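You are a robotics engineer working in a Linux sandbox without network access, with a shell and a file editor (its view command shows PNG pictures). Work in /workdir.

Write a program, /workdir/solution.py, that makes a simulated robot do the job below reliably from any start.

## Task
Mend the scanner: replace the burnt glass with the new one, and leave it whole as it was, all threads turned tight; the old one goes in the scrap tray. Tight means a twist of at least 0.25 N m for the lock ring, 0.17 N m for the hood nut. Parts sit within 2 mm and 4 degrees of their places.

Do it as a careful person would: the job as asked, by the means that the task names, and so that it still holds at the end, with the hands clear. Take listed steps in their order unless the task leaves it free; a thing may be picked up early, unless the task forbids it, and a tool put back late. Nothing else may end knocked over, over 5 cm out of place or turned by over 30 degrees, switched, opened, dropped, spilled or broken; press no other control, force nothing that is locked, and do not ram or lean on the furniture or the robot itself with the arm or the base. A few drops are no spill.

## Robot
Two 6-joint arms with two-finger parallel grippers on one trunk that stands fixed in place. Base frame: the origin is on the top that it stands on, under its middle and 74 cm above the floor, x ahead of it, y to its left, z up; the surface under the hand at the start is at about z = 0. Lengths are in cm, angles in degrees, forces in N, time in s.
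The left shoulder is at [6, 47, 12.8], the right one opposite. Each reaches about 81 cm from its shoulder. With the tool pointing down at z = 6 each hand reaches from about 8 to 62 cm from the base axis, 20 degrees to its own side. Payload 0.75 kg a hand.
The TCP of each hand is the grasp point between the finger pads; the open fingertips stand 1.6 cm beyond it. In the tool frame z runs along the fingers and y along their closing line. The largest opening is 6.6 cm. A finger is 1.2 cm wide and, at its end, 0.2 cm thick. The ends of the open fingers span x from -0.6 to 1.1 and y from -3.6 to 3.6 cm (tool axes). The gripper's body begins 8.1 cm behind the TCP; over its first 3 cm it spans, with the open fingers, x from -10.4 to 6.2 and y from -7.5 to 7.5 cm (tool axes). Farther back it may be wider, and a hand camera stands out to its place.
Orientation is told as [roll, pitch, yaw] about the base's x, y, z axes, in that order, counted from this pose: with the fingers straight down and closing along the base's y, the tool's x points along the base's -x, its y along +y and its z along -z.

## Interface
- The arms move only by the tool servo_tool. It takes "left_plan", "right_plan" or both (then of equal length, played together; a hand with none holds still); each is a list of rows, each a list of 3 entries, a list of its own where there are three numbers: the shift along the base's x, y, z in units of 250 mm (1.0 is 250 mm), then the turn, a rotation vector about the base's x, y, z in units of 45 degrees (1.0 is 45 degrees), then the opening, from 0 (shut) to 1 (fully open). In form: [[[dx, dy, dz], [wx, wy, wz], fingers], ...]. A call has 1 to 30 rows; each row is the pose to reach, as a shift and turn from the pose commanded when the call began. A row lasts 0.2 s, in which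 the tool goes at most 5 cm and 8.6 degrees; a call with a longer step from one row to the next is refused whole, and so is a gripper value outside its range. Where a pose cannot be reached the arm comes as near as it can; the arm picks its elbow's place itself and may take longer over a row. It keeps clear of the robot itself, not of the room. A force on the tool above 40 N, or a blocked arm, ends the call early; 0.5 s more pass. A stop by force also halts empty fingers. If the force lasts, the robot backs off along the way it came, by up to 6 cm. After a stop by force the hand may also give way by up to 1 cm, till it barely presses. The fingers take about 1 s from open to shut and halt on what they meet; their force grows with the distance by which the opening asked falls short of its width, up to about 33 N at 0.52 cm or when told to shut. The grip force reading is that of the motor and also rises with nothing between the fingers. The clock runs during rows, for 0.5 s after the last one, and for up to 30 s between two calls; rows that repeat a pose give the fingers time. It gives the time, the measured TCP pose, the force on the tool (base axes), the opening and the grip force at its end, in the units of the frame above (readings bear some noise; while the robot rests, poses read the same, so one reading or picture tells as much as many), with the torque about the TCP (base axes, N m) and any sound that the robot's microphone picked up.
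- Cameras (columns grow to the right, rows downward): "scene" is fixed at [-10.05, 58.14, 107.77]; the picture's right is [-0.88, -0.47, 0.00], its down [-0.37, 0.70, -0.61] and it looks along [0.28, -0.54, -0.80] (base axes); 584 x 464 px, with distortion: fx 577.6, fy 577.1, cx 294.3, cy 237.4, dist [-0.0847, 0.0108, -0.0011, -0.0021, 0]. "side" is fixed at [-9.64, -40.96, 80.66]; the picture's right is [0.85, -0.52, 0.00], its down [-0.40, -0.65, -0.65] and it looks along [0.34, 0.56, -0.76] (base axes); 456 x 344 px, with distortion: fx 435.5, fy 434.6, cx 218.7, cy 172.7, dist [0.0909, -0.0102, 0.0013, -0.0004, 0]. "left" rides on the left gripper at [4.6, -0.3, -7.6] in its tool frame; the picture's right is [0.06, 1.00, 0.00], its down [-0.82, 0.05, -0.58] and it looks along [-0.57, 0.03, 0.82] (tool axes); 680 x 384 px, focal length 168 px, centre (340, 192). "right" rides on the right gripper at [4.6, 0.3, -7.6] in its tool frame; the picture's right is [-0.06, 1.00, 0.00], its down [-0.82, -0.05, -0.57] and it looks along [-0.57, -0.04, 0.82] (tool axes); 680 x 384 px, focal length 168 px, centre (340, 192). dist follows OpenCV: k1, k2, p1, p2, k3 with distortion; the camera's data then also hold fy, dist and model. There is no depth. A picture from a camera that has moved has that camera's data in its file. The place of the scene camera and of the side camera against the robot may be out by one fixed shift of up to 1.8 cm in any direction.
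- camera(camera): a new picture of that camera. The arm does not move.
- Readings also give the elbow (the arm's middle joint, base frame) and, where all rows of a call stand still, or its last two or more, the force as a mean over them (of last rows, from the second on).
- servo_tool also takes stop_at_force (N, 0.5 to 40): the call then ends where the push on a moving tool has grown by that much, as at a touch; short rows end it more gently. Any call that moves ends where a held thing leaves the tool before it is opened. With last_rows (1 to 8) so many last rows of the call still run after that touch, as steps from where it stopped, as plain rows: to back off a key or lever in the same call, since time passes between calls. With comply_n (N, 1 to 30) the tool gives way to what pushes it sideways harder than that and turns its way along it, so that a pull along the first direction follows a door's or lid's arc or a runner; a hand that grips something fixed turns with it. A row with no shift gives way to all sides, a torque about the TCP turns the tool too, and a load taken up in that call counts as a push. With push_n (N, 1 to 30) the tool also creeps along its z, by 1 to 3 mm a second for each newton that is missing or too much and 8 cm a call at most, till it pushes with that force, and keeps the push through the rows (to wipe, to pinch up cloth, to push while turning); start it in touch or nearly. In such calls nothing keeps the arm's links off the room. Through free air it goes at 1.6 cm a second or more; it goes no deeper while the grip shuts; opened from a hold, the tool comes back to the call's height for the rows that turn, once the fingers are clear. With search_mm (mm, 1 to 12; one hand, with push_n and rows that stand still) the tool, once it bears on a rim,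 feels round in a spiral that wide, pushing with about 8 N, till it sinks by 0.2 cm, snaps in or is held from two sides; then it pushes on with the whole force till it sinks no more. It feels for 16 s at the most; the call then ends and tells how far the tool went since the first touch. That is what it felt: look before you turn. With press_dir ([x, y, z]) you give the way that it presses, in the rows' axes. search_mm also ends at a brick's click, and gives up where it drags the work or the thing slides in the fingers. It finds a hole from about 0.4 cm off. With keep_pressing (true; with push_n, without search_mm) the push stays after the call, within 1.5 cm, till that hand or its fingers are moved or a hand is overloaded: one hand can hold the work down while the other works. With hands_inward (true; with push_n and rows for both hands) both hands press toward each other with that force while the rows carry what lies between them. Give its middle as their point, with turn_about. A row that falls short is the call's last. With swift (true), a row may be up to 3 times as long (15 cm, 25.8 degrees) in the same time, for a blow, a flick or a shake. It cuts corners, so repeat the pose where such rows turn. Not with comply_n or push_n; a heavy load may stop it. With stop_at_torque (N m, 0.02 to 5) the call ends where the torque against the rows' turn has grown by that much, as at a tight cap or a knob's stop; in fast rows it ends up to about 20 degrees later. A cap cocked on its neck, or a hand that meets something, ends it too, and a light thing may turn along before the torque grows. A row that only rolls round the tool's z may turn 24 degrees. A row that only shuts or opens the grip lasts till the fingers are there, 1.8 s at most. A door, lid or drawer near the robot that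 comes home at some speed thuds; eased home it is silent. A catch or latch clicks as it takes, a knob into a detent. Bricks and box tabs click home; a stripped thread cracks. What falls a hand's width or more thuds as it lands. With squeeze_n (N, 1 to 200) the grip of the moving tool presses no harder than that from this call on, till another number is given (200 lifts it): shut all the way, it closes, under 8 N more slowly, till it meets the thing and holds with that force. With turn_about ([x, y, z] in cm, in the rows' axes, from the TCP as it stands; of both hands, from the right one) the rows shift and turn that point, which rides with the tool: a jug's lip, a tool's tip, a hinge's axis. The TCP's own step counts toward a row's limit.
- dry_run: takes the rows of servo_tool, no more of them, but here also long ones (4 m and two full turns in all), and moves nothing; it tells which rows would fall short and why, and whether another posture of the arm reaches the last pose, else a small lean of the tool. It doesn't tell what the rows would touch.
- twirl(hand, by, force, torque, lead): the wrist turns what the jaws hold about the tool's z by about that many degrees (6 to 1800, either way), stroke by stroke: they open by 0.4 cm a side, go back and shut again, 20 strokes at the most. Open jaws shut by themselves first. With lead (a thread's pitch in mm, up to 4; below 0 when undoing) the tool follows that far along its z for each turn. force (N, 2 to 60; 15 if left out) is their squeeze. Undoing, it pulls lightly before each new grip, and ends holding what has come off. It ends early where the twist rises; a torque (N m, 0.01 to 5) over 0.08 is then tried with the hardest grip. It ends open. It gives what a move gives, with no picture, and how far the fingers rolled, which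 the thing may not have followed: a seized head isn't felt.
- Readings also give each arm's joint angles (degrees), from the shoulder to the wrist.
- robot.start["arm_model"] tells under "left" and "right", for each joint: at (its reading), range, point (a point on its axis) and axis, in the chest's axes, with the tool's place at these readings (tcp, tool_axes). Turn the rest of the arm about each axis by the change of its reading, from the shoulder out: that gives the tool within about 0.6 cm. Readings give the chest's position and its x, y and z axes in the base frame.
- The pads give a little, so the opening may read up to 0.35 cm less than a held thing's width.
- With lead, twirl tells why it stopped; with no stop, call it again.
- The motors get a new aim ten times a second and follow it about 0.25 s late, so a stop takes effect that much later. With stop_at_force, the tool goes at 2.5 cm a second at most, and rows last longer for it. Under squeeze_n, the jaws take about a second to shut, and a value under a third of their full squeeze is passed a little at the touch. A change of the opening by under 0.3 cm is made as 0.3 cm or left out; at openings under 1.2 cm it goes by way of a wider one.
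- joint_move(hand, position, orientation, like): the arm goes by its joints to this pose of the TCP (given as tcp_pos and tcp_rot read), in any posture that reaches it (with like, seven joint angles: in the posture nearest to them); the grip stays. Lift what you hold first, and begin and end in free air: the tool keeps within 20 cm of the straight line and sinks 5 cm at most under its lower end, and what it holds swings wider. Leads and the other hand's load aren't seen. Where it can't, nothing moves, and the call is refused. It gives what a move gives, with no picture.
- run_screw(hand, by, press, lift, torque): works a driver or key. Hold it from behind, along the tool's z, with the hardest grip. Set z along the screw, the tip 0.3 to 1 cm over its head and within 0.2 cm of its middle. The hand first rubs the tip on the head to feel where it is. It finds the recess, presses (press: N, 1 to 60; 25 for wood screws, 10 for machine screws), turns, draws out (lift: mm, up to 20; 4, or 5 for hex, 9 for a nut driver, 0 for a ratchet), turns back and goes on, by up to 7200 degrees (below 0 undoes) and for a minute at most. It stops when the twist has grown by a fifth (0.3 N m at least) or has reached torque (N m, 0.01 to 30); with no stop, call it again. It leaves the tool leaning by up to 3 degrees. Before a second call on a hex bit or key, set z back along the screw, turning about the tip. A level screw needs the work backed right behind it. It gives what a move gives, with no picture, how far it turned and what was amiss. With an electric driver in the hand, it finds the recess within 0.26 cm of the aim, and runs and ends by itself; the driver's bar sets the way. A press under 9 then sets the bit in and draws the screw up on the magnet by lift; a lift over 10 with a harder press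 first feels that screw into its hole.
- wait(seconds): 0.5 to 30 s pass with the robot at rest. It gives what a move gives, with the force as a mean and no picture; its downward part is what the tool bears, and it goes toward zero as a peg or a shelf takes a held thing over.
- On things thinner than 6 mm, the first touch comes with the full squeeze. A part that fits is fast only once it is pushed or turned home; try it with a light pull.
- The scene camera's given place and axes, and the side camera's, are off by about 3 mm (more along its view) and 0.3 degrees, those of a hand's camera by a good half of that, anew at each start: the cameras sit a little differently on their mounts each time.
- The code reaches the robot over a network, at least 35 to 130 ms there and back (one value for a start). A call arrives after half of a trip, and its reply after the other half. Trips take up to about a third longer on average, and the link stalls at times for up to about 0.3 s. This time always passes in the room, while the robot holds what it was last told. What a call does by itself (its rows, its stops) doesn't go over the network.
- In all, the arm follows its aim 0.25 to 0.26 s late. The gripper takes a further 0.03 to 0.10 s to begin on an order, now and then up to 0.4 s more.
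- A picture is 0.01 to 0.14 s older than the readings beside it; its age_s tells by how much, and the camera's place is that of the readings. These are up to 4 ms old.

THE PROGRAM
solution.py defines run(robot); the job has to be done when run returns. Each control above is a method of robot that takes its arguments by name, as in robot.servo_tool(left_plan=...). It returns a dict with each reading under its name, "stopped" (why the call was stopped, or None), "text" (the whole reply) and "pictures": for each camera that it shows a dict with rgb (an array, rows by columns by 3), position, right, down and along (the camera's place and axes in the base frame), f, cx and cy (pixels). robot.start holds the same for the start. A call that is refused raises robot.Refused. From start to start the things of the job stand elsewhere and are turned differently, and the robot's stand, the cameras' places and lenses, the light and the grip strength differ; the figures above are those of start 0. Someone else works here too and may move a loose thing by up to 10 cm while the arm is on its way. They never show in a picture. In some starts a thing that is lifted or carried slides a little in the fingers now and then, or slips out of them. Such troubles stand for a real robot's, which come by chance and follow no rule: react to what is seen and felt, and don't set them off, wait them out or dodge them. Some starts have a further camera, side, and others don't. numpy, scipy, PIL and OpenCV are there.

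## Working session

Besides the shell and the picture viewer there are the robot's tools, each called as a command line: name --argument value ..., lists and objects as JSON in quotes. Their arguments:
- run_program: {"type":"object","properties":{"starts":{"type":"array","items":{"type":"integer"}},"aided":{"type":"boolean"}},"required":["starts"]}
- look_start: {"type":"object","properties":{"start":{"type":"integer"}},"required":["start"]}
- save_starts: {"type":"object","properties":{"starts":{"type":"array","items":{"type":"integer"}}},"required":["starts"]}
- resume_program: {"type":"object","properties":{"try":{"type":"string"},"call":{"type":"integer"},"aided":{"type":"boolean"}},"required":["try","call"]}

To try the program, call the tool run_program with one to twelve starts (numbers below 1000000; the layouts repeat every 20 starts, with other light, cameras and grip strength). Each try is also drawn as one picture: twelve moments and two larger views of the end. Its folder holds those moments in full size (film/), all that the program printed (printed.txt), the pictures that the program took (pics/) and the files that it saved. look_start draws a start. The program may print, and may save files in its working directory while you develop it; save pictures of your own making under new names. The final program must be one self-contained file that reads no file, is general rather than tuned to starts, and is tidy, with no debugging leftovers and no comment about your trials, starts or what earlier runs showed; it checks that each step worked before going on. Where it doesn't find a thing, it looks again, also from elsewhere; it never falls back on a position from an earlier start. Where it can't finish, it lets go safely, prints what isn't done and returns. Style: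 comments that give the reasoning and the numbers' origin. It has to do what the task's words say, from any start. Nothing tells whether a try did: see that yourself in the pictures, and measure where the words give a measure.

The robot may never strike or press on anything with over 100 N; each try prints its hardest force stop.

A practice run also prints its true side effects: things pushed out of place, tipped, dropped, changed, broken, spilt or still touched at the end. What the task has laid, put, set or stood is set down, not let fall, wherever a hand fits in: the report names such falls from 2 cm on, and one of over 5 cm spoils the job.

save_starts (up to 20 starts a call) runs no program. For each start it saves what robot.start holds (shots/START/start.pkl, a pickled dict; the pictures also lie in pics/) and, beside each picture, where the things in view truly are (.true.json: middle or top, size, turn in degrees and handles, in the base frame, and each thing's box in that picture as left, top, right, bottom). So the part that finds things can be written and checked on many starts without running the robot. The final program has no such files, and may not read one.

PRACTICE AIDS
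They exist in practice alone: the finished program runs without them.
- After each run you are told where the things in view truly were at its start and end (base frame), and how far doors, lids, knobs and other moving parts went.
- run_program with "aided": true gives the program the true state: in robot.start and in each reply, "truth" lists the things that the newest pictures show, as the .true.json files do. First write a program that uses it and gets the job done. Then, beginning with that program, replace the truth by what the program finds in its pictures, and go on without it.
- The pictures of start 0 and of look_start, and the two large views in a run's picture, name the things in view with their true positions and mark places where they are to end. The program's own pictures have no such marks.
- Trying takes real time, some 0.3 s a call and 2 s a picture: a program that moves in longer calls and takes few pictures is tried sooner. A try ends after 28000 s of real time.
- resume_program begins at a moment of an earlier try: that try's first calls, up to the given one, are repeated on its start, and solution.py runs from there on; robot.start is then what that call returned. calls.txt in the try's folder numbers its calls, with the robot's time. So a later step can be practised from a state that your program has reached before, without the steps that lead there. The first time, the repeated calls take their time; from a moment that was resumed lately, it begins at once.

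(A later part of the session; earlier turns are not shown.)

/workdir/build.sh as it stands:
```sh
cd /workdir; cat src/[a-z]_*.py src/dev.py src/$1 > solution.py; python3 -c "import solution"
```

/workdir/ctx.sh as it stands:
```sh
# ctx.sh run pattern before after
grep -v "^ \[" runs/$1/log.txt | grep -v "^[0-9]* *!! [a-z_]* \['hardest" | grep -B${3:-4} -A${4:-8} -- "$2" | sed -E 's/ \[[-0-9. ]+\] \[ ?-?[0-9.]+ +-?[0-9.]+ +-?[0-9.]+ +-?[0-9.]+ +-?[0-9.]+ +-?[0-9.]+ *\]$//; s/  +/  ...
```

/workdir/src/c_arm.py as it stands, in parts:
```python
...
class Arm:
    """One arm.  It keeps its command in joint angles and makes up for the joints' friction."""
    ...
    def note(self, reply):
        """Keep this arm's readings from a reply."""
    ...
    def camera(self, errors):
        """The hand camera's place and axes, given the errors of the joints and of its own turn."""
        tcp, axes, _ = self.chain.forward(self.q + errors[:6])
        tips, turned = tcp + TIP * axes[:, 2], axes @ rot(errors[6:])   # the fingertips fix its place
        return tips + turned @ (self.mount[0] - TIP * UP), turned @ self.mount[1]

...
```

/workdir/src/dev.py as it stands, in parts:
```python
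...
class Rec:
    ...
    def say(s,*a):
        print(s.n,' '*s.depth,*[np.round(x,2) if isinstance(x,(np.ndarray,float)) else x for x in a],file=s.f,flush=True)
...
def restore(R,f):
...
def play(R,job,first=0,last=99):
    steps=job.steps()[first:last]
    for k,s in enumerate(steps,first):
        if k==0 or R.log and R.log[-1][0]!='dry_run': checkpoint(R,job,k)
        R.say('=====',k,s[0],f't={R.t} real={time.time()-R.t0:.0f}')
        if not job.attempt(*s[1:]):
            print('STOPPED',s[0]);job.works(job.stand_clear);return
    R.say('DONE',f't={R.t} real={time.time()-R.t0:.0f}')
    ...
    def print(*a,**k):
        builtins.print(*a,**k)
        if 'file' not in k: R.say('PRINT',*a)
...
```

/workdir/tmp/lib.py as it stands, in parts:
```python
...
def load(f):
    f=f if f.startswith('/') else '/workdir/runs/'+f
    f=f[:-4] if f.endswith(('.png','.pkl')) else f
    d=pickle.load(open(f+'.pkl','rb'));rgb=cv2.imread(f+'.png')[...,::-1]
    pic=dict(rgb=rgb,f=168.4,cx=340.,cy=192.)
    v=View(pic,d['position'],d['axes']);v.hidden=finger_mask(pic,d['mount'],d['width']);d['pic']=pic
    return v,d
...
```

View /workdir/runs/033_start120/film.png

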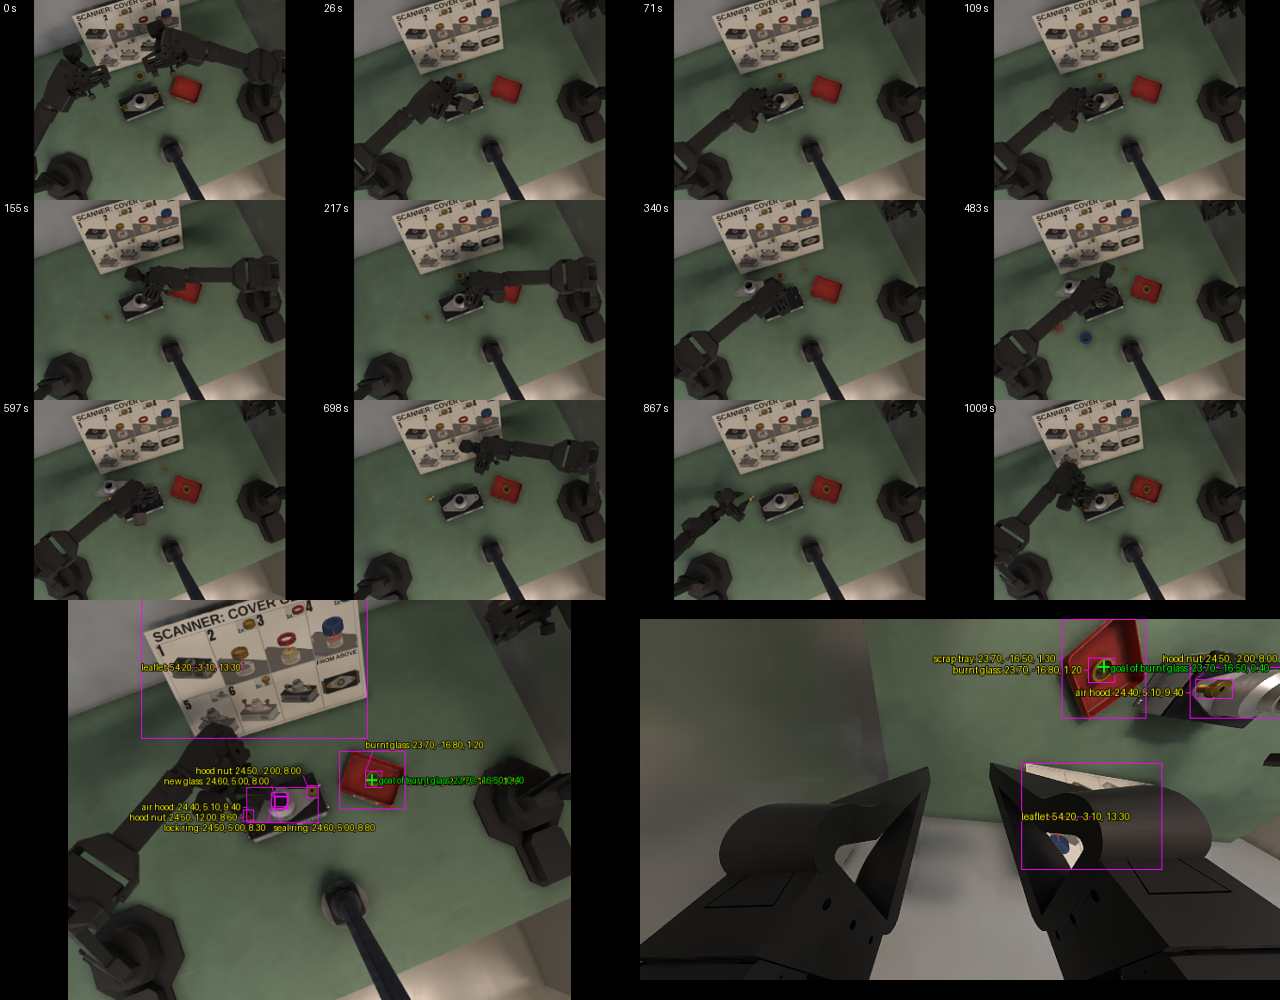

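```bash
cd /workdir; sed -n 455,545p runs/033_start120/calls.txt | tr '\n' ';' | cut -c1-3000; echo; ls runs/033_start120/pics | tail -60 | tr '\n' ' '; ls runs/038_start120/*.pkl | grep ck; cat src/e10.py src/e9.py src/e1.py
```

```text
455 784.1 s servo_tool;456 785.7 s servo_tool;457 790.5 s servo_tool;458 791.9 s servo_tool;459 795.1 s servo_tool;460 796.1 s servo_tool;461 797.7 s servo_tool;462 806.3 s servo_tool;463 812.7 s servo_tool;464 814.0 s servo_tool;465 817.2 s servo_tool;466 818.8 s servo_tool;467 820.8 s servo_tool;468 821.6 s servo_tool;469 822.4 s servo_tool;470 823.2 s servo_tool;471 823.9 s servo_tool;472 824.7 s servo_tool;473 825.7 s servo_tool;474 827.3 s servo_tool;475 828.9 s servo_tool;476 835.7 s servo_tool;477 839.1 s servo_tool;478 843.3 s servo_tool;479 843.4 s camera;480 845.4 s servo_tool;481 847.1 s servo_tool;482 847.1 s camera;483 853.9 s servo_tool;484 854.6 s servo_tool;485 854.7 s camera;486 858.3 s servo_tool;487 858.4 s camera;488 862.0 s servo_tool;489 862.1 s camera;490 867.1 s servo_tool;491 867.2 s camera;492 868.6 s servo_tool;493 868.7 s camera;494 870.5 s servo_tool;495 871.5 s servo_tool;496 872.5 s servo_tool;497 873.6 s servo_tool;498 874.5 s servo_tool;499 875.5 s servo_tool;500 877.0 s servo_tool;501 878.8 s servo_tool;502 878.9 s camera;503 882.8 s servo_tool;504 889.3 s servo_tool;505 890.7 s servo_tool;506 890.8 s camera;507 895.5 s servo_tool;508 896.6 s servo_tool;509 897.6 s servo_tool;510 899.2 s wait;511 901.0 s servo_tool;512 903.2 s servo_tool;513 903.3 s camera;514 905.3 s servo_tool;515 906.3 s servo_tool;516 907.3 s servo_tool;517 908.3 s servo_tool;518 909.3 s servo_tool;519 910.3 s servo_tool;520 911.2 s servo_tool;521 912.6 s servo_tool;522 914.2 s servo_tool;523 914.3 s camera;524 921.1 s servo_tool;525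 925.3 s servo_tool;526 925.4 s camera;527 927.6 s servo_tool;528 929.0 s servo_tool;529 930.2 s servo_tool;530 931.4 s servo_tool;531 931.5 s camera;532 932.9 s servo_tool;533 933.9 s servo_tool;534 935.2 s servo_tool;535 937.0 s servo_tool;536 937.1 s camera;537 939.2 s servo_tool;538 942.9 s servo_tool;539 943.0 s camera;540 945.0 s servo_tool;541 946.0 s servo_tool;542 947.0 s servo_tool;543 947.9 s servo_tool;544 948.9 s servo_tool;545 949.0 s camera;

456_left.json 456_left.png 459_right.json 459_right.png 461_right.json 461_right.png 466_right.json 466_right.png 469_right.json 469_right.png 473_right.json 473_right.png 478_right.json 478_right.png 533_left.json 533_left.png 536_left.json 536_left.png 539_left.json 539_left.png 541_left.json 541_left.png 543_left.json 543_left.png 546_left.json 546_left.png 548_left.json 548_left.png 557_left.json 557_left.png 561_left.json 561_left.png 568_left.json 568_left.png 579_left.json 579_left.png 582_left.json 582_left.png 587_left.json 587_left.png 592_left.json 592_left.png 595_left.json 595_left.png 601_left.json 601_left.png 608_left.json 608_left.png 617_left.json 617_left.png 619_left.json 619_left.png 621_left.json 621_left.png 623_left.json 623_left.png 625_left.json 625_left.png 628_left.json 628_left.png runs/038_start120/ck0000_0.pkl
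runs/038_start120/ck0009_1.pkl
runs/038_start120/ck0074_2.pkl
runs/038_start120/ck0160_3.pkl
runs/038_start120/ck0181_4.pkl
runs/038_start120/ck0223_5.pkl
runs/038_start120/ck0242_6.pkl
runs/038_start120/ck0272_7.pkl
runs/038_start120/ck0300_8.pkl
runs/038_start120/ck0322_9.pkl
runs/038_start120/ck0381_10.pkl
runs/038_start120/ck0420_11.pkl
runs/038_start120/ck0488_12.pkl
runs/038_start120/ck0553_13.pkl
runs/038_start120/ck0557_14.pkl
runs/038_start120/p0209_lockring.pkl
runs/038_start120/p0215_lockring.pkl
runs/038_start120/p0330_lockring.pkl
runs/038_start120/p0333_lockring.pkl
runs/038_start120/p0337_lockring.pkl
runs/038_start120/p0344_lockring.pkl
runs/038_start120/p0351_lockring.pkl
def exp(R):
    job=restore(R,'/workdir/runs/030_start79/ck0458_11.pkl');R.base=500
    p=job.nuts[1];p.lost=p.dropped=True;p.foot=np.array([20.,-23,0]);p.axes=np.eye(3)
    for h in job.hands:
        h.note(R.wait(seconds=1));h.opening=h.width
        if h.side=='right': h.command=h.chain.inverse(h.read_tcp,facing(round(yaw_of(h.read_axes)/15)*15),h.q);h.sag=h.command-h.q;h.load=np.zeros(6)
    play(R,job,11)
def exp(R):
    job=Job(R)
    for h in job.hands:
        R.say(h.side,h.read_tcp,rotvec(h.read_axes@DOWN),h.q,h.sag)
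        h.look();here=h.pose()[0];h.move(*h.lookout(abs(h.bearing(here)),32.))
        h.stroke(-140-h.roll)
        for k in range(4):
            h.stroke(70);R.say(h.side,h.roll,h.read_tcp,h.read_axes[:2,2]*57.3)
def exp(R): play(R,Job(R))
```

```bash
cd /workdir; cat > src/e10.py <<'E'
def exp(R):
    job=restore(R,'/workdir/runs/038_start120/ck0488_12.pkl');R.base=475
    r=R.wait(seconds=0.5)
    for h in job.hands:
        R.say(h.side,'was',h.q,h.command,h.sag);h.note(r);h.opening=h.width;h.command=h.q+h.sag+h.load;R.say('is',h.q)
    R.say([(t['name'],t['centre'],t['tilt']) for t in R.camera(camera='scene')['truth'] if 'centre' in t],job.nuts[0].foot)
    send=Arm.send
    def s2(a,c,*x,**k):
        try: return send(a,c,*x,**k)
        finally: R.say('   sent',len(c),'cmd',a.command,'q',a.q,'gap',a.command-a.q,'F',a.force)
    Arm.send=s2
    job.nuts[0].foot=np.array([29.,19.5,0])
    play(R,job,12,13)
E
./build.sh e10.py; grep -n "behold\|park\|lower" runs/038_start120/log.txt | sed -n 1,12p | cut -c1-200
```

```text
45:62  park l t=116.7 real=80
50:71    lower True [25.55 21.46 -0.04] rel [ 0.33 16.54 -0.04] [-1.3  2.4 14.4]
53:74    behold [25.54 21.5  -0.03] 0.0 -12.0 rel [ 0.32 16.57 -0.03] 
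97:142  park r t=257.4 real=173
102:157    lower True [ 37.59 -11.37   0.  ] rel [ 12.56 -16.35   0.  ] [-2.7 -2.4 12.1]
105:160    behold [ 37.62 -11.39   0.05] 0.0 177.6 rel [ 12.59 -16.37   0.05] 
114:169  park l t=304.2 real=203
118:178    lower True [37.58 15.5  -0.08] rel [12.56 10.46 -0.08] [-1.6  2.2 10.8]
121:181    behold [37.57 15.52 -0.17] 0.1 0.1 rel [12.56 10.49 -0.17] 
143:209  park l t=372.9 real=257
148:220    lower True [13.57 16.92  0.06] rel [-11.45  11.84   0.06] [-0.5  1.8 12.2]
151:223    behold [13.54 16.97  0.04] 0.1 53.7 rel [-11.49  11.88   0.04] 
```

resume_program --try "033_start120" --call 475 --aided true

```text
start 120: the program ran to its end; ended at 1013 s after 131 calls; force stops 0; side effects: none; picture: runs/039_start120/film.png
truly, at the start (base frame, cm): new glass middle [37.8, 1.2, 0.8], turned -105.0 degrees; seal ring middle [24.5, 5.0, 8.8], turned -90.0 degrees; air hood middle [24.5, 5.0, 9.4], turned -90.0 degrees; lock ring middle [24.5, 5.0, 8.3], turned -90.0 degrees; hood nut middle [24.5, 12.0, 8.0], turned -90.0 degrees; hood nut middle [24.5, -2.0, 8.0], turned -90.0 degrees; burnt glass middle [24.5, 5.0, 8.0], turned -90.0 degrees; scrap tray top [23.7, -16.5, 0.4], turned -131.0 degrees; scrap tray middle [23.7, -16.5, 1.3], turned -131.0 degrees; leaflet middle [54.2, -3.1, 13.3], turned -93.0 degrees
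truly, at the end (base frame, cm): new glass middle [24.6, 5.0, 8.0], turned -90.0 degrees; seal ring middle [24.6, 5.0, 8.8], turned -91.0 degrees; air hood middle [24.4, 5.1, 9.4], turned -90.0 degrees; lock ring middle [24.5, 5.0, 8.3], turned 176.0 degrees; hood nut middle [24.5, 12.0, 8.6], turned 131.0 degrees; hood nut middle [24.5, -2.0, 8.0], turned 134.0 degrees; burnt glass middle [23.7, -16.8, 1.2], turned -75.0 degrees; scrap tray top [23.7, -16.5, 0.4], turned -131.0 degrees; scrap tray middle [23.7, -16.5, 1.3], turned -131.0 degrees; leaflet middle [54.2, -3.1, 13.3], turned -93.0 degrees
Setback: the hood nut is not where it was
Setback: the hood nut does not come to rest
Setback: stopped in row 11 (left hand): the held thing left the tool; the commanded pose is now the measured one
Setback: row 1 steps farther than a row can; nothing moved
Setback: row 1 steps farther than a row can; nothing moved
Setback: row 1 steps farther than a row can; nothing moved
Setback: row 1 steps farther than a row can; nothing moved
Setback: row 1 steps farther than a row can; nothing moved
Setback: row 1 steps farther than a row can; nothing moved
Setback: row 1 steps farther than a row can; nothing moved
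Setback: row 1 steps farther than a row can; nothing moved
Setback: row 1 steps farther than a row can; nothing moved
Setback: row 1 steps farther than a row can; nothing moved
Setback: row 1 steps farther than a row can; nothing moved
Setback: row 1 steps farther than a row can; nothing moved
Setback: row 1 steps farther than a row can; nothing moved
Setback: row 1 steps farther than a row can; nothing moved
Setback: row 1 steps farther than a row can; nothing moved
Setback: row 1 steps farther than a row can; nothing moved
Setback: row 1 steps farther than a row can; nothing moved
Setback: row 1 steps farther than a row can; nothing moved
Setback: row 1 steps farther than a row can; nothing moved
Setback: row 1 steps farther than a row can; nothing moved
Setback: row 1 steps farther than a row can; nothing moved
Setback: row 1 steps farther than a row can; nothing moved
Setback: row 1 steps farther than a row can; nothing moved
Setback: row 1 steps farther than a row can; nothing moved
Setback: row 1 steps farther than a row can; nothing moved
STOPPED put on the hood nut
Setback: row 1 steps farther than a row can; nothing moved
```

```bash
cd /workdir; cut -c1-250 runs/039_start120/log.txt | sed -n 1,130p
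```

```text
1  left was [  9.27 -14.06  87.81   0.3  106.5   -2.38] [  8.93 -14.94  87.92   0.61 106.01  -3.11] [-0.12 -0.28  0.44  0.42 -0.57 -0.43]
1  is [  8.94 -14.54  87.64   0.31 106.85  -2.41]
1  right was [  67.83   27.44   72.16   -0.83   80.21 -131.29] [  67.87   25.88   71.95   -0.78   78.89 -130.55] [ 0.03 -0.85  0.17  0.06 -1.42  0.9 ]
1  is [  67.71   27.43   72.11   -0.09   80.51 -122.73]
2  [('new glass', [24.6, 5.0, 8.0], 0), ('seal ring', [24.6, 5.0, 8.8], 0), ('air hood', [24.4, 5.1, 9.4], 0), ('lock ring', [24.5, 5.0, 8.3], 0), ('hood nut', [32.7, 17.0, 1.2], 90), ('hood nut', [24.5, -2.0, 8.0], 0), ('burnt glass', [23.7, -16.8, 
2  ===== 12 put on the hood nut t=830.0 real=1
4       sent 43 cmd [ 10.25 -14.43  88.36  -0.53 103.08   1.61] q [  9.96 -13.37  87.5   -0.53 104.51   0.16] gap [ 0.29 -1.06  0.86 -0.   -1.44  1.45] F [ 0.5 -0.2 -0.3]
4  travel r [ 33.65 -42.38  31.71] [-0.  -1.3  9.8] F [ 0.5 -0.2 -0.3] T 0.01 w 3.84
4  pick l hood nut t=840.0 real=6
5        sent 19 cmd [ 49.34   6.52 112.16   0.94  63.4  -27.77] q [ 49.22   7.04 111.82   0.48  63.86 -26.71] gap [ 0.12 -0.52  0.34  0.46 -0.46 -1.06] F [0.4 0.4 0.9]
5   travel l [28.82 19.7   7.22] [ -0.5   1.  -74.6] F [0.4 0.4 0.9] T 0.06 w 3.81
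6   see 0 l [28.82 19.7   7.22] [ -0.5   1.  -74.6] F [0.4 0.4 0.9] T 0.06 w 3.81 [24.77  4.83 -0.27] [ 0.84  0.33 -0.09 -0.45 -1.85  2.09]
6  PRINT Setback: the hood nut is not where it was
6   recover l t=844.4 real=8
7        sent 7 cmd [ 49.34   2.07 107.36   0.94  70.95 -27.77] q [ 49.25   3.62 107.93   0.45  71.16 -26.81] gap [ 0.09 -1.55 -0.57  0.49 -0.22 -0.96] F [ 0.4  0.  -3.1]
7   recover r t=846.5 real=9
8       sent 7 cmd [ 48.88 -11.34 110.01   0.92  81.29  -2.53] q [ 49.14  -9.69 109.71   0.44  81.83  -2.06] gap [-0.26 -1.65  0.3   0.49 -0.54 -0.47] F [ 2.  -1.6  0. ]
8  travel l [25.56 23.68 18.05] [  0.    0.2 -49.9] F [ 2.  -1.6  0. ] T -0.03 w 6.6
9  see 0 l [25.56 23.68 18.05] [  0.    0.2 -49.9] F [ 2.  -1.6  0. ] T -0.03 w 6.6 [24.77  4.83 -0.27] [ 0.84  0.33 -0.09 -0.45 -1.85  2.09]
9  spot hood nut 1.67 [33.   17.25  0.  ] 0 TRUE [32.7 17.   1.2] tilt 90 yaw 21.0
9   examine l hood nut t=848.5 real=11
11         sent 32 cmd [  40.93   20.56   89.65    0.91   69.89 -141.13] q [  41.11   20.98   90.41    0.99   69.72 -140.48] gap [-0.18 -0.42 -0.76 -0.08  0.17 -0.65] F [-2.8  2.7  0.1]
11    travel l [38.98 17.11  7.55] [  0.7  -0.  179.9] F [-2.8  2.7  0.1] T 0.03 w 6.6
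12    see 0 l [38.98 17.11  7.55] [  0.7  -0.  179.9] F [-2.8  2.7  0.1] T 0.03 w 6.6 [24.77  4.83 -0.27] [ 0.84  0.33 -0.09 -0.45 -1.85  2.09]
13         sent 16 cmd [ 38.28   9.66 104.66   0.11  65.73 -82.85] q [ 38.68  11.3  104.28  -0.17  65.94 -82.78] gap [-0.4  -1.64  0.38  0.28 -0.21 -0.07] F [ 3.4 -1.5 -0.8]
13    travel l [36.13 22.38  7.94] [   0.2    0.5 -120.4] F [ 3.4 -1.5 -0.8] T -0.06 w 6.6
14    see 0 l [36.13 22.38  7.94] [   0.2    0.5 -120.4] F [ 3.4 -1.5 -0.8] T -0.06 w 6.6 [24.77  4.83 -0.27] [ 0.84  0.33 -0.09 -0.45 -1.85  2.09]
15         sent 16 cmd [ 44.86   2.21 115.32   0.85  62.63 -16.56] q [ 44.79   3.69 114.84   0.36  63.26 -16.  ] gap [ 0.06 -1.47  0.47  0.49 -0.63 -0.56] F [ 0.9 -1.3 -0.1]
15    travel l [29.98 22.5   7.89] [  0.    0.2 -59.5] F [ 0.9 -1.3 -0.1] T -0.01 w 6.6
16    see 0 l [29.98 22.5   7.89] [  0.    0.2 -59.5] F [ 0.9 -1.3 -0.1] T -0.01 w 6.6 [24.77  4.83 -0.27] [ 0.84  0.33 -0.09 -0.45 -1.85  2.09]
16       identify 0.74 1.3
16  examined [33.08 16.63  1.2 ] [-0.4   0.91 -0.03] 92.0 -66.1 TRUE [32.7 17.   1.2] tilt 90 yaw 21.0
16  pick l hood nut t=864.2 real=22
17        sent 15 cmd [  34.78   -1.25  141.24  108.79   25.99 -132.38] q [  35.24   -1.08  140.92  107.87   25.16 -130.66] gap [-0.47 -0.17  0.32  0.92  0.83 -1.72] F [-0.6 -0.5  1.7]
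17   travel l [32.57 18.27  7.3 ] [  0.5 -51.1 -65.8] F [-0.6 -0.5  1.7] T 0.0 w 3.81
18   see 0 l [32.57 18.27  7.3 ] [  0.5 -51.1 -65.8] F [-0.6 -0.5  1.7] T 0.0 w 3.81 [24.77  4.83 -0.27] [ 0.84  0.33 -0.09 -0.45 -1.85  2.09]
18   behold [33.46 15.08  1.23] 91.5 -68.0 rel [ 8.64 10.29  1.23] TRUE [32.7 17.   1.2] tilt 90 yaw 21.0
19       sent 4 cmd [  34.25    4.62  141.71  118.15   30.91 -145.04] q [  34.83    4.63  141.38  117.42   29.73 -143.35] gap [-0.58 -0.    0.33  0.74  1.18 -1.69] F [-0.3 -0.1  1.2]
20   see 0 l [32.42 17.75  4.89] [  0.3 -51.9 -68. ] F [-0.3 -0.1  1.2] T 0.04 w 3.81 [24.77  4.83 -0.27] [ 0.84  0.33 -0.09 -0.45 -1.85  2.09]
20   behold [33.45 15.09  1.26] 91.3 -68.8 rel [ 8.63 10.3   1.26] TRUE [32.7 17.   1.2] tilt 90 yaw 21.0
21       sent 6 cmd [  33.63   10.73  142.11  125.67   35.04 -155.23] q [  34.28   10.7   141.77  125.49   33.65 -153.66] gap [-0.66  0.04  0.34  0.18  1.39 -1.57] F [-0.2 -0.7  1.9]
22        sent 2 cmd [  33.65   10.72  142.11  125.08   35.01 -154.52] q [  34.24   10.82  141.82  126.     33.79 -154.07] gap [-0.59 -0.11  0.28 -0.92  1.22 -0.45] F [ 0.4 -0.6  1. ]
23        sent 2 cmd [  33.64   10.76  142.13  124.74   35.21 -154.53] q [  34.03   10.88  141.81  124.45   34.31 -153.99] gap [-0.39 -0.13  0.31  0.29  0.9  -0.54] F [ 0.4 -1.4  0.2]
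24       sent 3 cmd [  33.76   10.19  141.79  124.54   35.27 -154.87] q [  34.12   10.86  141.8   124.23   34.22 -153.63] gap [-0.36 -0.68 -0.01  0.31  1.05 -1.24] F [ 0.6 -0.4  0.1]
24   grip 0.0 l [32.28 17.75  2.05] [  0.3 -52.  -69.7] F [ 0.6 -0.4  0.1] T 0.0 w 2.25
25       sent 6 cmd [  34.07    4.67  140.94  116.39   32.41 -145.09] q [  34.29    5.66  141.44  116.44   31.41 -144.75] gap [-0.21 -0.99 -0.5  -0.05  1.   -0.35] F [-0.4  0.4 -2.5]
26   see 0 tip [-1.16  0.01  2.73] hold [36.24  0.2 ] mid [32.69 16.36  3.65] rel [ 7.87 11.57  3.65] TRUE [32.5 16.9  3.6] tilt 90 yaw 21.0
26  park l t=877.8 real=31
27     !! servo_tool t: 882.0
left_tcp_pos: [32.31, 20.2, 3.54]
left_tcp_rot: [-26.7, -53.8, -15.3]
left_wrist_force: [1.5, -0.3, -1.2]
left_wrist_torque: [0.04, -0.1, -0.03]
left_gripper_width: 2.25
left_gripper_force: 32.9
left_joint angles: [44.1, 6.7, 0.0, 151.4, 175.4, 36.2, -159.8]
left_elbow: [12.8, 40.5, 41.9]
left hand out of reach, approached as far as the arm can: row 15 (row 15: joint 4 at its end (1 is at the shoulder); short by 0.7 cm and 6.0 degrees)
right_tcp_pos: [33.76, -42.36, 31.94]
right_tcp_rot: [-0.4, -2.0, 9.4]
right_wrist_force: [0.5, -1.3, 0.3]
right_wrist_torque: [-0.01, -0.02, -0.02]
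right_gripper_width: 3.84
right_gripper_force: 0.1
right_joint angles: [9.8, -13.7, 0.0, 87.1, -0.4, 104.6, 0.2]
right_elbow: [4.71, -47.19, 43.41]
left joints allow a turn about the tool's z of: [10.0, -330.0]
chest position: [-0.01, -0.01, 12.8]
chest axes: [[1.0, 0.0, 0.0], [0.0, 1.0, 0.0], [0.0, 0.0, 1.0]]
29        sent 65 cmd [ 26.13  16.29 112.08  49.18  56.05  68.61] q [ 25.    18.42 123.43  75.4   48.8   -4.71] gap [  1.13  -2.12 -11.36 -26.22   7.26  73.32] F [-2.8  2.8  4.6]
29    SAG left [  1.35  -2.72 -11.03 -26.12   7.18  73.02] q [ 25.    18.42 123.43  75.4   48.8   -4.71]
29   travel l [35.04 17.25  2.53] [-43.1  26.1  20.3] F [-2.8  2.8  4.6] T -0.04 w 2.25
30       weak fit 0.54
30       weak fit 0.58
30   see 0 tip [-1.06  0.02  3.1 ] hold [32.68  0.02] mid [35.13 15.88  1.13] rel [10.3  11.1   1.13] TRUE [35.  16.5  1.5] tilt 39 yaw 147.0
30   set_down l [36. 17.  0.] 75.0 t=890.2 real=42
31        sent 18 cmd [ 29.35  15.1  100.86  19.7   60.22 145.09] q [ 33.26  11.21 115.58  18.89  36.49 100.12] gap [ -3.91   3.89 -14.72   0.82  23.74  44.98] F [-2.6  2.  -1.3]
31    SAG left [ -4.13   3.29 -14.39   0.92  23.66  44.68] q [ 33.26  11.21 115.58  18.89  36.49 100.12]
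32         sent 2 cmd [ 29.35  15.1  100.86  21.04  60.53 142.97] q [ 33.28  11.24 115.3   20.88  37.24  97.87] gap [ -3.94   3.86 -14.44   0.16  23.3   45.1 ] F [-2.8  1.7  0. ]
32     SAG left [ -4.13   3.29 -14.39   0.92  23.66  44.68] q [ 33.28  11.24 115.3   20.88  37.24  97.87]
33         sent 2 cmd [ 29.35  15.45 101.72  22.42  60.19 141.15] q [ 33.29  11.29 115.44  23.2   36.62  95.31] gap [ -3.94   4.15 -13.73  -0.77  23.57  45.84] F [-0.4  0.   0.3]
33     SAG left [ -4.13   3.29 -14.39   0.92  23.66  44.68] q [ 33.29  11.29 115.44  23.2   36.62  95.31]
33    lower True [39.51 19.24  1.48] rel [14.66 14.48  1.48] [-0.4  0.   0.3]
33  PRINT Setback: the hood nut does not come to rest
33   recover l t=896.5 real=47
35        sent 6 cmd [ 29.41  11.46  99.1   21.93  64.25 142.99] q [ 33.26   7.48 114.45  21.7   40.82  97.13] gap [ -3.85   3.99 -15.35   0.23  23.43  45.86] F [-0.7 -0.6 -1.8]
35    SAG left [ -4.13   3.29 -14.39   0.92  23.66  44.68] q [ 33.26   7.48 114.45  21.7   40.82  97.13]
35    park l t=899.9 real=49
36          sent 8 cmd [ 17.46  21.59  93.32  43.88  82.62 115.12] q [ 18.44  15.93 109.61  52.56  63.28  59.69] gap [ -0.98   5.66 -16.29  -8.69  19.34  55.42] F [-2.2  0.8  0.4]
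36      SAG left [ -0.76   5.06 -15.96  -8.79  19.26  55.72] q [ 18.44  15.93 109.61  52.56  63.28  59.69]
36     travel l [39.09 20.74  8.06] [-4.7 43.9 69.9] F [-2.2  0.8  0.4] T 0.04 w 2.25
37     see 0 tip [-1.04  0.01  2.97] hold [32.79  0.01] mid [38.85 19.67  6.58] rel [14.   14.91  6.58] TRUE [38.6 20.1  6.9] tilt 7 yaw 175.0
37     set_down l [39. 20.  0.] 75.0 t=902.1 real=51
38          sent 6 cmd [ 21.29  25.12  92.57  35.31  76.22 124.58] q [ 22.68  19.64 108.28  42.31  54.99  70.83] gap [ -1.39   5.48 -15.71  -7.    21.23  53.75] F [-2.5  1.7 -0.3]
38      SAG left [ -1.41   4.92 -15.52  -7.34  20.83  53.98] q [ 22.68  19.64 108.28  42.31  54.99  70.83]
39           sent 2 cmd [ 21.29  25.12  92.57  35.06  76.89 123.56] q [ 22.73  19.64 108.31  42.38  55.46  70.41] gap [ -1.44   5.48 -15.74  -7.31  21.43  53.15] F [-1.6  0.5 -0.2]
39       SAG left [ -1.41   4.92 -15.52  -7.34  20.83  53.98] q [ 22.73  19.64 108.31  42.38  55.46  70.41]
40           sent 2 cmd [ 21.29  25.47  93.37  34.95  77.01 123.38] q [ 22.75  19.82 108.39  42.08  55.64  70.03] gap [ -1.46   5.65 -15.02  -7.13  21.36  53.35] F [0.5 0.  1.4]
40       SAG left [ -1.41   4.92 -15.52  -7.34  20.83  53.98] q [ 22.75  19.82 108.39  42.08  55.64  70.03]
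41           sent 2 cmd [ 21.29  25.47  93.37  34.91  77.48 124.56] q [ 22.75  19.9  108.34  41.52  56.08  71.25] gap [ -1.46   5.58 -14.97  -6.61  21.41  53.31] F [0. 1. 1.]
41       SAG left [ -1.41   4.92 -15.52  -7.34  20.83  53.98] q [ 22.75  19.9  108.34  41.52  56.08  71.25]
42           sent 2 cmd [ 21.29  25.83  93.51  35.73  77.14 123.24] q [ 22.76  20.32 108.4   42.66  55.95  70.09] gap [ -1.46   5.5  -14.89  -6.93  21.19  53.15] F [-0.1  0.2  0.8]
42       SAG left [ -1.41   4.92 -15.52  -7.34  20.83  53.98] q [ 22.76  20.32 108.4   42.66  55.95  70.09]
43           sent 2 cmd [ 21.29  25.83  93.51  35.14  77.36 124.2 ] q [ 22.76  20.53 108.42  42.32  56.22  70.24] gap [ -1.47   5.3  -14.91  -7.18  21.13  53.96] F [-1.2  0.6 -0.5]
43       SAG left [ -1.41   4.92 -15.52  -7.34  20.83  53.98] q [ 22.76  20.53 108.42  42.32  56.22  70.24]
44           sent 2 cmd [ 21.29  26.18  93.64  35.53  76.56 123.33] q [ 22.78  20.8  108.48  42.68  55.8   70.04] gap [ -1.49   5.38 -14.84  -7.15  20.76  53.29] F [-0.7  0.5  1. ]
44       SAG left [ -1.41   4.92 -15.52  -7.34  20.83  53.98] q [ 22.78  20.8  108.48  42.68  55.8   70.04]
45           sent 2 cmd [ 21.29  26.54  93.77  35.51  76.07 123.06] q [ 22.8   20.94 108.38  43.04  55.59  69.9 ] gap [ -1.5    5.6  -14.62  -7.52  20.48  53.16] F [-1.7  1.2  6.6]
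45       SAG left [ -1.41   4.92 -15.52  -7.34  20.83  53.98] q [ 22.8   20.94 108.38  43.04  55.59  69.9 ]
46           sent 2 cmd [ 21.29  26.54  93.77  34.7   76.3  123.99] q [ 22.92  20.91 108.35  42.83  55.46  70.24] gap [ -1.63   5.64 -14.58  -8.13  20.84  53.75] F [-1.6  0.8  9.7]
46       SAG left [ -1.41   4.92 -15.52  -7.34  20.83  53.98] q [ 22.92  20.91 108.35  42.83  55.46  70.24]
47           sent 2 cmd [ 21.29  26.9   93.9   34.27  75.89 123.28] q [ 22.91  20.93 108.3   42.8   55.5   69.93] gap [ -1.62   5.97 -14.41  -8.54  20.39  53.35] F [-2.9  0.6 13.9]
47       SAG left [ -1.41   4.92 -15.52  -7.34  20.83  53.98] q [ 22.91  20.93 108.3   42.8   55.5   69.93]
47      lower True [39.09 19.76 -0.24] rel [14.24 15.   -0.24] [-2.9  0.6 13.9]
48          sent 3 cmd [ 21.5   25.85  92.79  35.46  76.33 123.91] q [ 22.96  20.94 108.17  42.72  55.36  69.93] gap [ -1.46   4.91 -15.38  -7.26  20.98  53.98] F [-2.2  1.7 -0.5]
48      grip 3.8 l [39.41 20.44  2.85] [ 0.1 33.1 75. ] F [-2.2  1.7 -0.5] T -0.02 w 3.84
49          sent 5 cmd [ 21.55  22.61  91.17  33.51  79.12 127.28] q [ 22.98  17.86 107.04  39.09  57.65  74.83] gap [ -1.43   4.75 -15.87  -5.58  21.47  52.44] F [ 0.2 -0.2 -1.3]
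49      SAG left [ -1.45   5.2  -15.53  -6.12  21.2   52.77] q [ 22.98  17.86 107.04  39.09  57.65  74.83]
50      see 0 l [39.62 20.86  5.15] [-0.1 31.6 75.7] F [ 0.2 -0.2 -1.3] T 0.0 w 3.84 [24.77  4.83 -0.27] [ 0.84  0.33 -0.09 -0.45 -1.85  2.09]
50      behold [39.2  19.9  -0.18] 0.0 75.1 rel [14.35 15.13 -0.18] TRUE [39.  20.3  1.4] tilt 0 yaw 177.0
50   recover r t=915.9 real=62
50  pick l hood nut t=915.9 real=62
52        sent 43 cmd [37.13 24.05 79.07 -5.78 90.25 44.55] q [32.33 26.44 81.27  7.09 87.22 -6.72] gap [  4.8   -2.39  -2.2  -12.87   3.03  51.27] F [0.3 0.1 1.5]
52    SAG left [  4.58  -2.99  -2.53 -12.77   3.11  51.57] q [32.33 26.44 81.27  7.09 87.22 -6.72]
52   travel l [40.57 21.63  8.35] [ -7.6  12.8 -37.3] F [0.3 0.1 1.5] T 0.01 w 3.84
53   see 0 l [40.57 21.63  8.35] [ -7.6  12.8 -37.3] F [0.3 0.1 1.5] T 0.01 w 3.84 [24.77  4.83 -0.27] [ 0.84  0.33 -0.09 -0.45 -1.85  2.09]
53   behold [39.34 19.93 -0.16] 0.0 75.0 rel [14.49 15.17 -0.16] TRUE [39.  20.3  1.4] tilt 0 yaw 177.0
54       sent 7 cmd [ 43.02  16.93  94.11 -12.43  67.84  43.72] q [ 37.79  21.8   93.68   2.66  66.96 -13.29] gap [  5.22  -4.87   0.43 -15.09   0.89  57.01] F [ 3.6 -2.3 -0.2]
54   SAG left [  5.    -4.27   0.1  -14.99   0.97  56.71] q [ 37.79  21.8   93.68   2.66  66.96 -13.29]
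55        sent 4 cmd [ 43.02  15.59  96.84 -13.62  65.6   47.95] q [ 37.84  20.    97.05   1.58  63.54 -10.51] gap [  5.18  -4.41  -0.21 -15.21   2.05  58.46] F [ 2.  -2.2 -1. ]
```

```bash
cd /workdir; cat tmp/mock.py; cat tmp/ed.py; grep -h "out of reach\|short by" runs/0*/log.txt | sed 's/^[0-9]* *//' | sed 's/[0-9.]\+/N/g' | cut -c1-200 | sort | uniq -c | sort -rn | head; python3 - <<'E'
import pickle
s=pickle.load(open('/workdir/shots/0/start.pkl','rb'))
print(s['arm_model']['left']['range'])
E
```

```text
from lib import *
import solution as S,time,traceback
T=pickle.load(open('T.pkl','rb'))
class Rob:
    class Refused(Exception): pass
    def __init__(s,k): s.start=pickle.load(open(f'../shots/{k}/start.pkl','rb'));s.rows=0;s.calls=0;s.trace=[];s.notes=[]
    def camera(s,camera): return s.start
    def dry_run(s,**k): return {"text":""}
def send(a,commands,openings=None,**o):
    R=a.robot;R.calls+=1+len(commands)//31;R.rows+=len(commands);p0,A0,_=a.chain.forward(a.command)
    for c in commands:
        p,A,_=a.chain.forward(c);w=rotvec(A@A0.T)
        if length(p-p0)>4.9 or (length(w)>8.5 and length(np.cross(w,A[:,2]))>.2) or length(w)>23.9: R.notes.append(f'step {length(p-p0):.1f} {length(w):.1f}')
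        if (c<a.chain.limits[:,0]).any() or (c>a.chain.limits[:,1]).any(): R.notes.append(f'limit {c}')
        p0,A0=p,A;R.trace.append((a.side,p))
        a.load=np.clip(a.load+c-a.command,-a.FRICTION,a.FRICTION);a.command=np.array(c)
    a.q=a.command-a.sag-a.load
    if openings: a.opening=openings[-1]
    a.width=a.opening
S.Arm.send=send
H=S.Hand
H.see=lambda a,**k:setattr(a,'edges',4) or View(a.robot.start['pictures']['scene'])
H.behold=H.check_width=lambda *a:None
S.Shape.shift_in=lambda *a:(0,1)
def lower(a,foot,axes,tip):
    z=max(foot[2],a.held.seat[2] if a.room.over_scanner(foot) else .4*a.room.in_tray(foot*[1,1,0])-a.held.shape.bottom(axes@a.hold));a.move(np.r_[foot[:2],z]-axes@a.tip,axes);return z>foot[2]
H.lower=lower
def uns(a,p): p.place[2]=p.seat[2];a.regrip(p,-160);a.turn(p,320);p.foot=a.pose()[0]-p.grip*UP
H.unscrew=uns
def tig(a,p): p.place[2]=p.tight;a.regrip(p,160);a.turn(p,-200);a.withdraw(p)
H.tighten=tig;H.spans=lambda *a:True;H.comes_off=lambda a:False
tb=H.take_bearings
def tb2(a): a.surveyed=True;tb(a)
H.take_bearings=tb2
S.Arm.look=lambda a:None;S.Arm.unlock_elbow=lambda a:None
lg=H.let_go
def lg2(a):
    p=a.held;lg(a);a.robot.notes.append(f'{a.side[0]}:{p.name.split()[0]}({p.foot[0]:.0f},{p.foot[1]:.0f})' if p.foot[2]<2 else f'{a.side[0]}:{p.name.split()[0]}');a.robot.put.append([s for s in p.solids()])
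H.let_go=lg2
ims=[]
for k in [int(a) for a in sys.argv[1:] if a!='-v'] or range(20):
    R=Rob(k);R.put=[];t=T[k];t0=time.time();J=S.Job(R);room=J.room
    if 'scrap tray' not in t: t['scrap tray']={13:dict(centre=[42,-13.5,0],yaw=0),16:dict(centre=[16.7,-12,0],yaw=-90)}[k]
    def spot(th,v):
        n={'scanner':'air hood'}.get(th.name,th.name);c=np.array([*t[n]['centre'][:2],0.]);A=spin(t[n]['yaw']+(0 if 'tray' in n else 90))
        return 1,c+A@[-9.65*(n=='leaflet'),0,0],A if n!='new glass' else np.eye(3)
    room.spot=spot
    for h in J.hands: h.mount=(np.array([4.6,0,-7.6]),np.eye(3))
    try:
        for s in J.steps(): s[1](*s[2:])
        for h in J.hands: h.rest()
    except Exception as e: R.notes.append('FAIL '+s[0]+' '+repr(e))
    print(k,R.calls,R.rows,round(time.time()-t0),*[n for n in R.notes if n[1]!=':' or '-v' in sys.argv])
    im=np.full((440,360,3),255,np.uint8);px=lambda p:np.round((np.array(p)[...,:2]*[1,-1]+[15,55])*4).astype(np.int32)
    for th in (room.leaflet,room.tray,room.scanner,room.body):
        for s in th.solids(): cv2.polylines(im,[cv2.convexHull(px(s))],True,(0,0,0))
    for so in R.put:
        for s in so: cv2.polylines(im,[cv2.convexHull(px(s))],True,(0,0,255))
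    cv2.circle(im,tuple(px(t['new glass']['centre']).tolist()),7,(0,180,200),2)
    for side,c in(('left',(255,150,0)),('right',(0,200,0))): cv2.polylines(im,[px([p for s,p in R.trace if s==side])],False,c)
    cv2.putText(im,str(k),(5,20),0,.7,(0,0,0));ims.append(im)
sheet(ims,5)
def sub(f,old,new,cnt=1):
    f='/workdir/src/'+f;s=open(f).read();assert s.count(old)>=1,(f,old);open(f,'w').write(s.replace(old,new,cnt))
def cut(f,a,b,new):
    f='/workdir/src/'+f;s=open(f).read();i=s.index(a);j=s.index(b,i) if b else len(s);open(f,'w').write(s[:i]+new+s[j:])
    115 !! dry_run right hand would fall short: row N (row N: the arm would meet the robot's body; short by N cm and N degrees; no clear posture reaches the last pose from here; it does with the tool turned b
     53 !! dry_run right hand would fall short: row N (row N: the arm would meet the robot's body; short by N cm and N degrees; no clear posture reaches the last pose from here)
     27 !! dry_run right hand would fall short: row N, N, N, N (row N: the arm would meet the other arm; short by N cm and N degrees; no clear posture reaches the last pose from here; it does with the tool tu
     20 !! dry_run left hand would fall short: row N, N, N, N, N, N (row N: the arm would meet the robot's body; short by N cm and N degrees; another posture of the arm reaches the last pose)
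     18 !! dry_run right hand would fall short: row N, N (row N: the arm would meet the robot's body; short by N cm and N degrees; no clear posture reaches the last pose from here; it does with the tool turne
     13 !! dry_run right hand would fall short: row N, N, N, N, N (row N: the arm would meet the other arm; short by N cm and N degrees; no clear posture reaches the last pose from here; it does with the tool
     12 !! dry_run left hand would fall short: row N, N, N, N, N (row N: the arm would meet the robot's body; short by N cm and N degrees; another posture of the arm reaches the last pose)
     12 !! dry_run left hand would fall short: row N, N (row N: joint N at its end (N is at the shoulder); short by N cm and N degrees; another posture of the arm reaches the last pose)
      9 !! dry_run right hand would fall short: row N, N, N, N (row N: the arm would meet the other arm; short by N cm and N degrees; no clear posture reaches the last pose from here)
      8 !! dry_run left hand would fall short: row N, N, N, N, N, N, N, N, N, N (row N: joint N at its end (N is at the shoulder); short by N cm and N degrees; another posture of the arm reaches the last pose
[[-175.0, 175.0], [-104.0, 70.0], [0.0, 0.0], [2.0, 178.0], [-175.0, 175.0], [-105.0, 126.0], [-175.0, 175.0]]
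```

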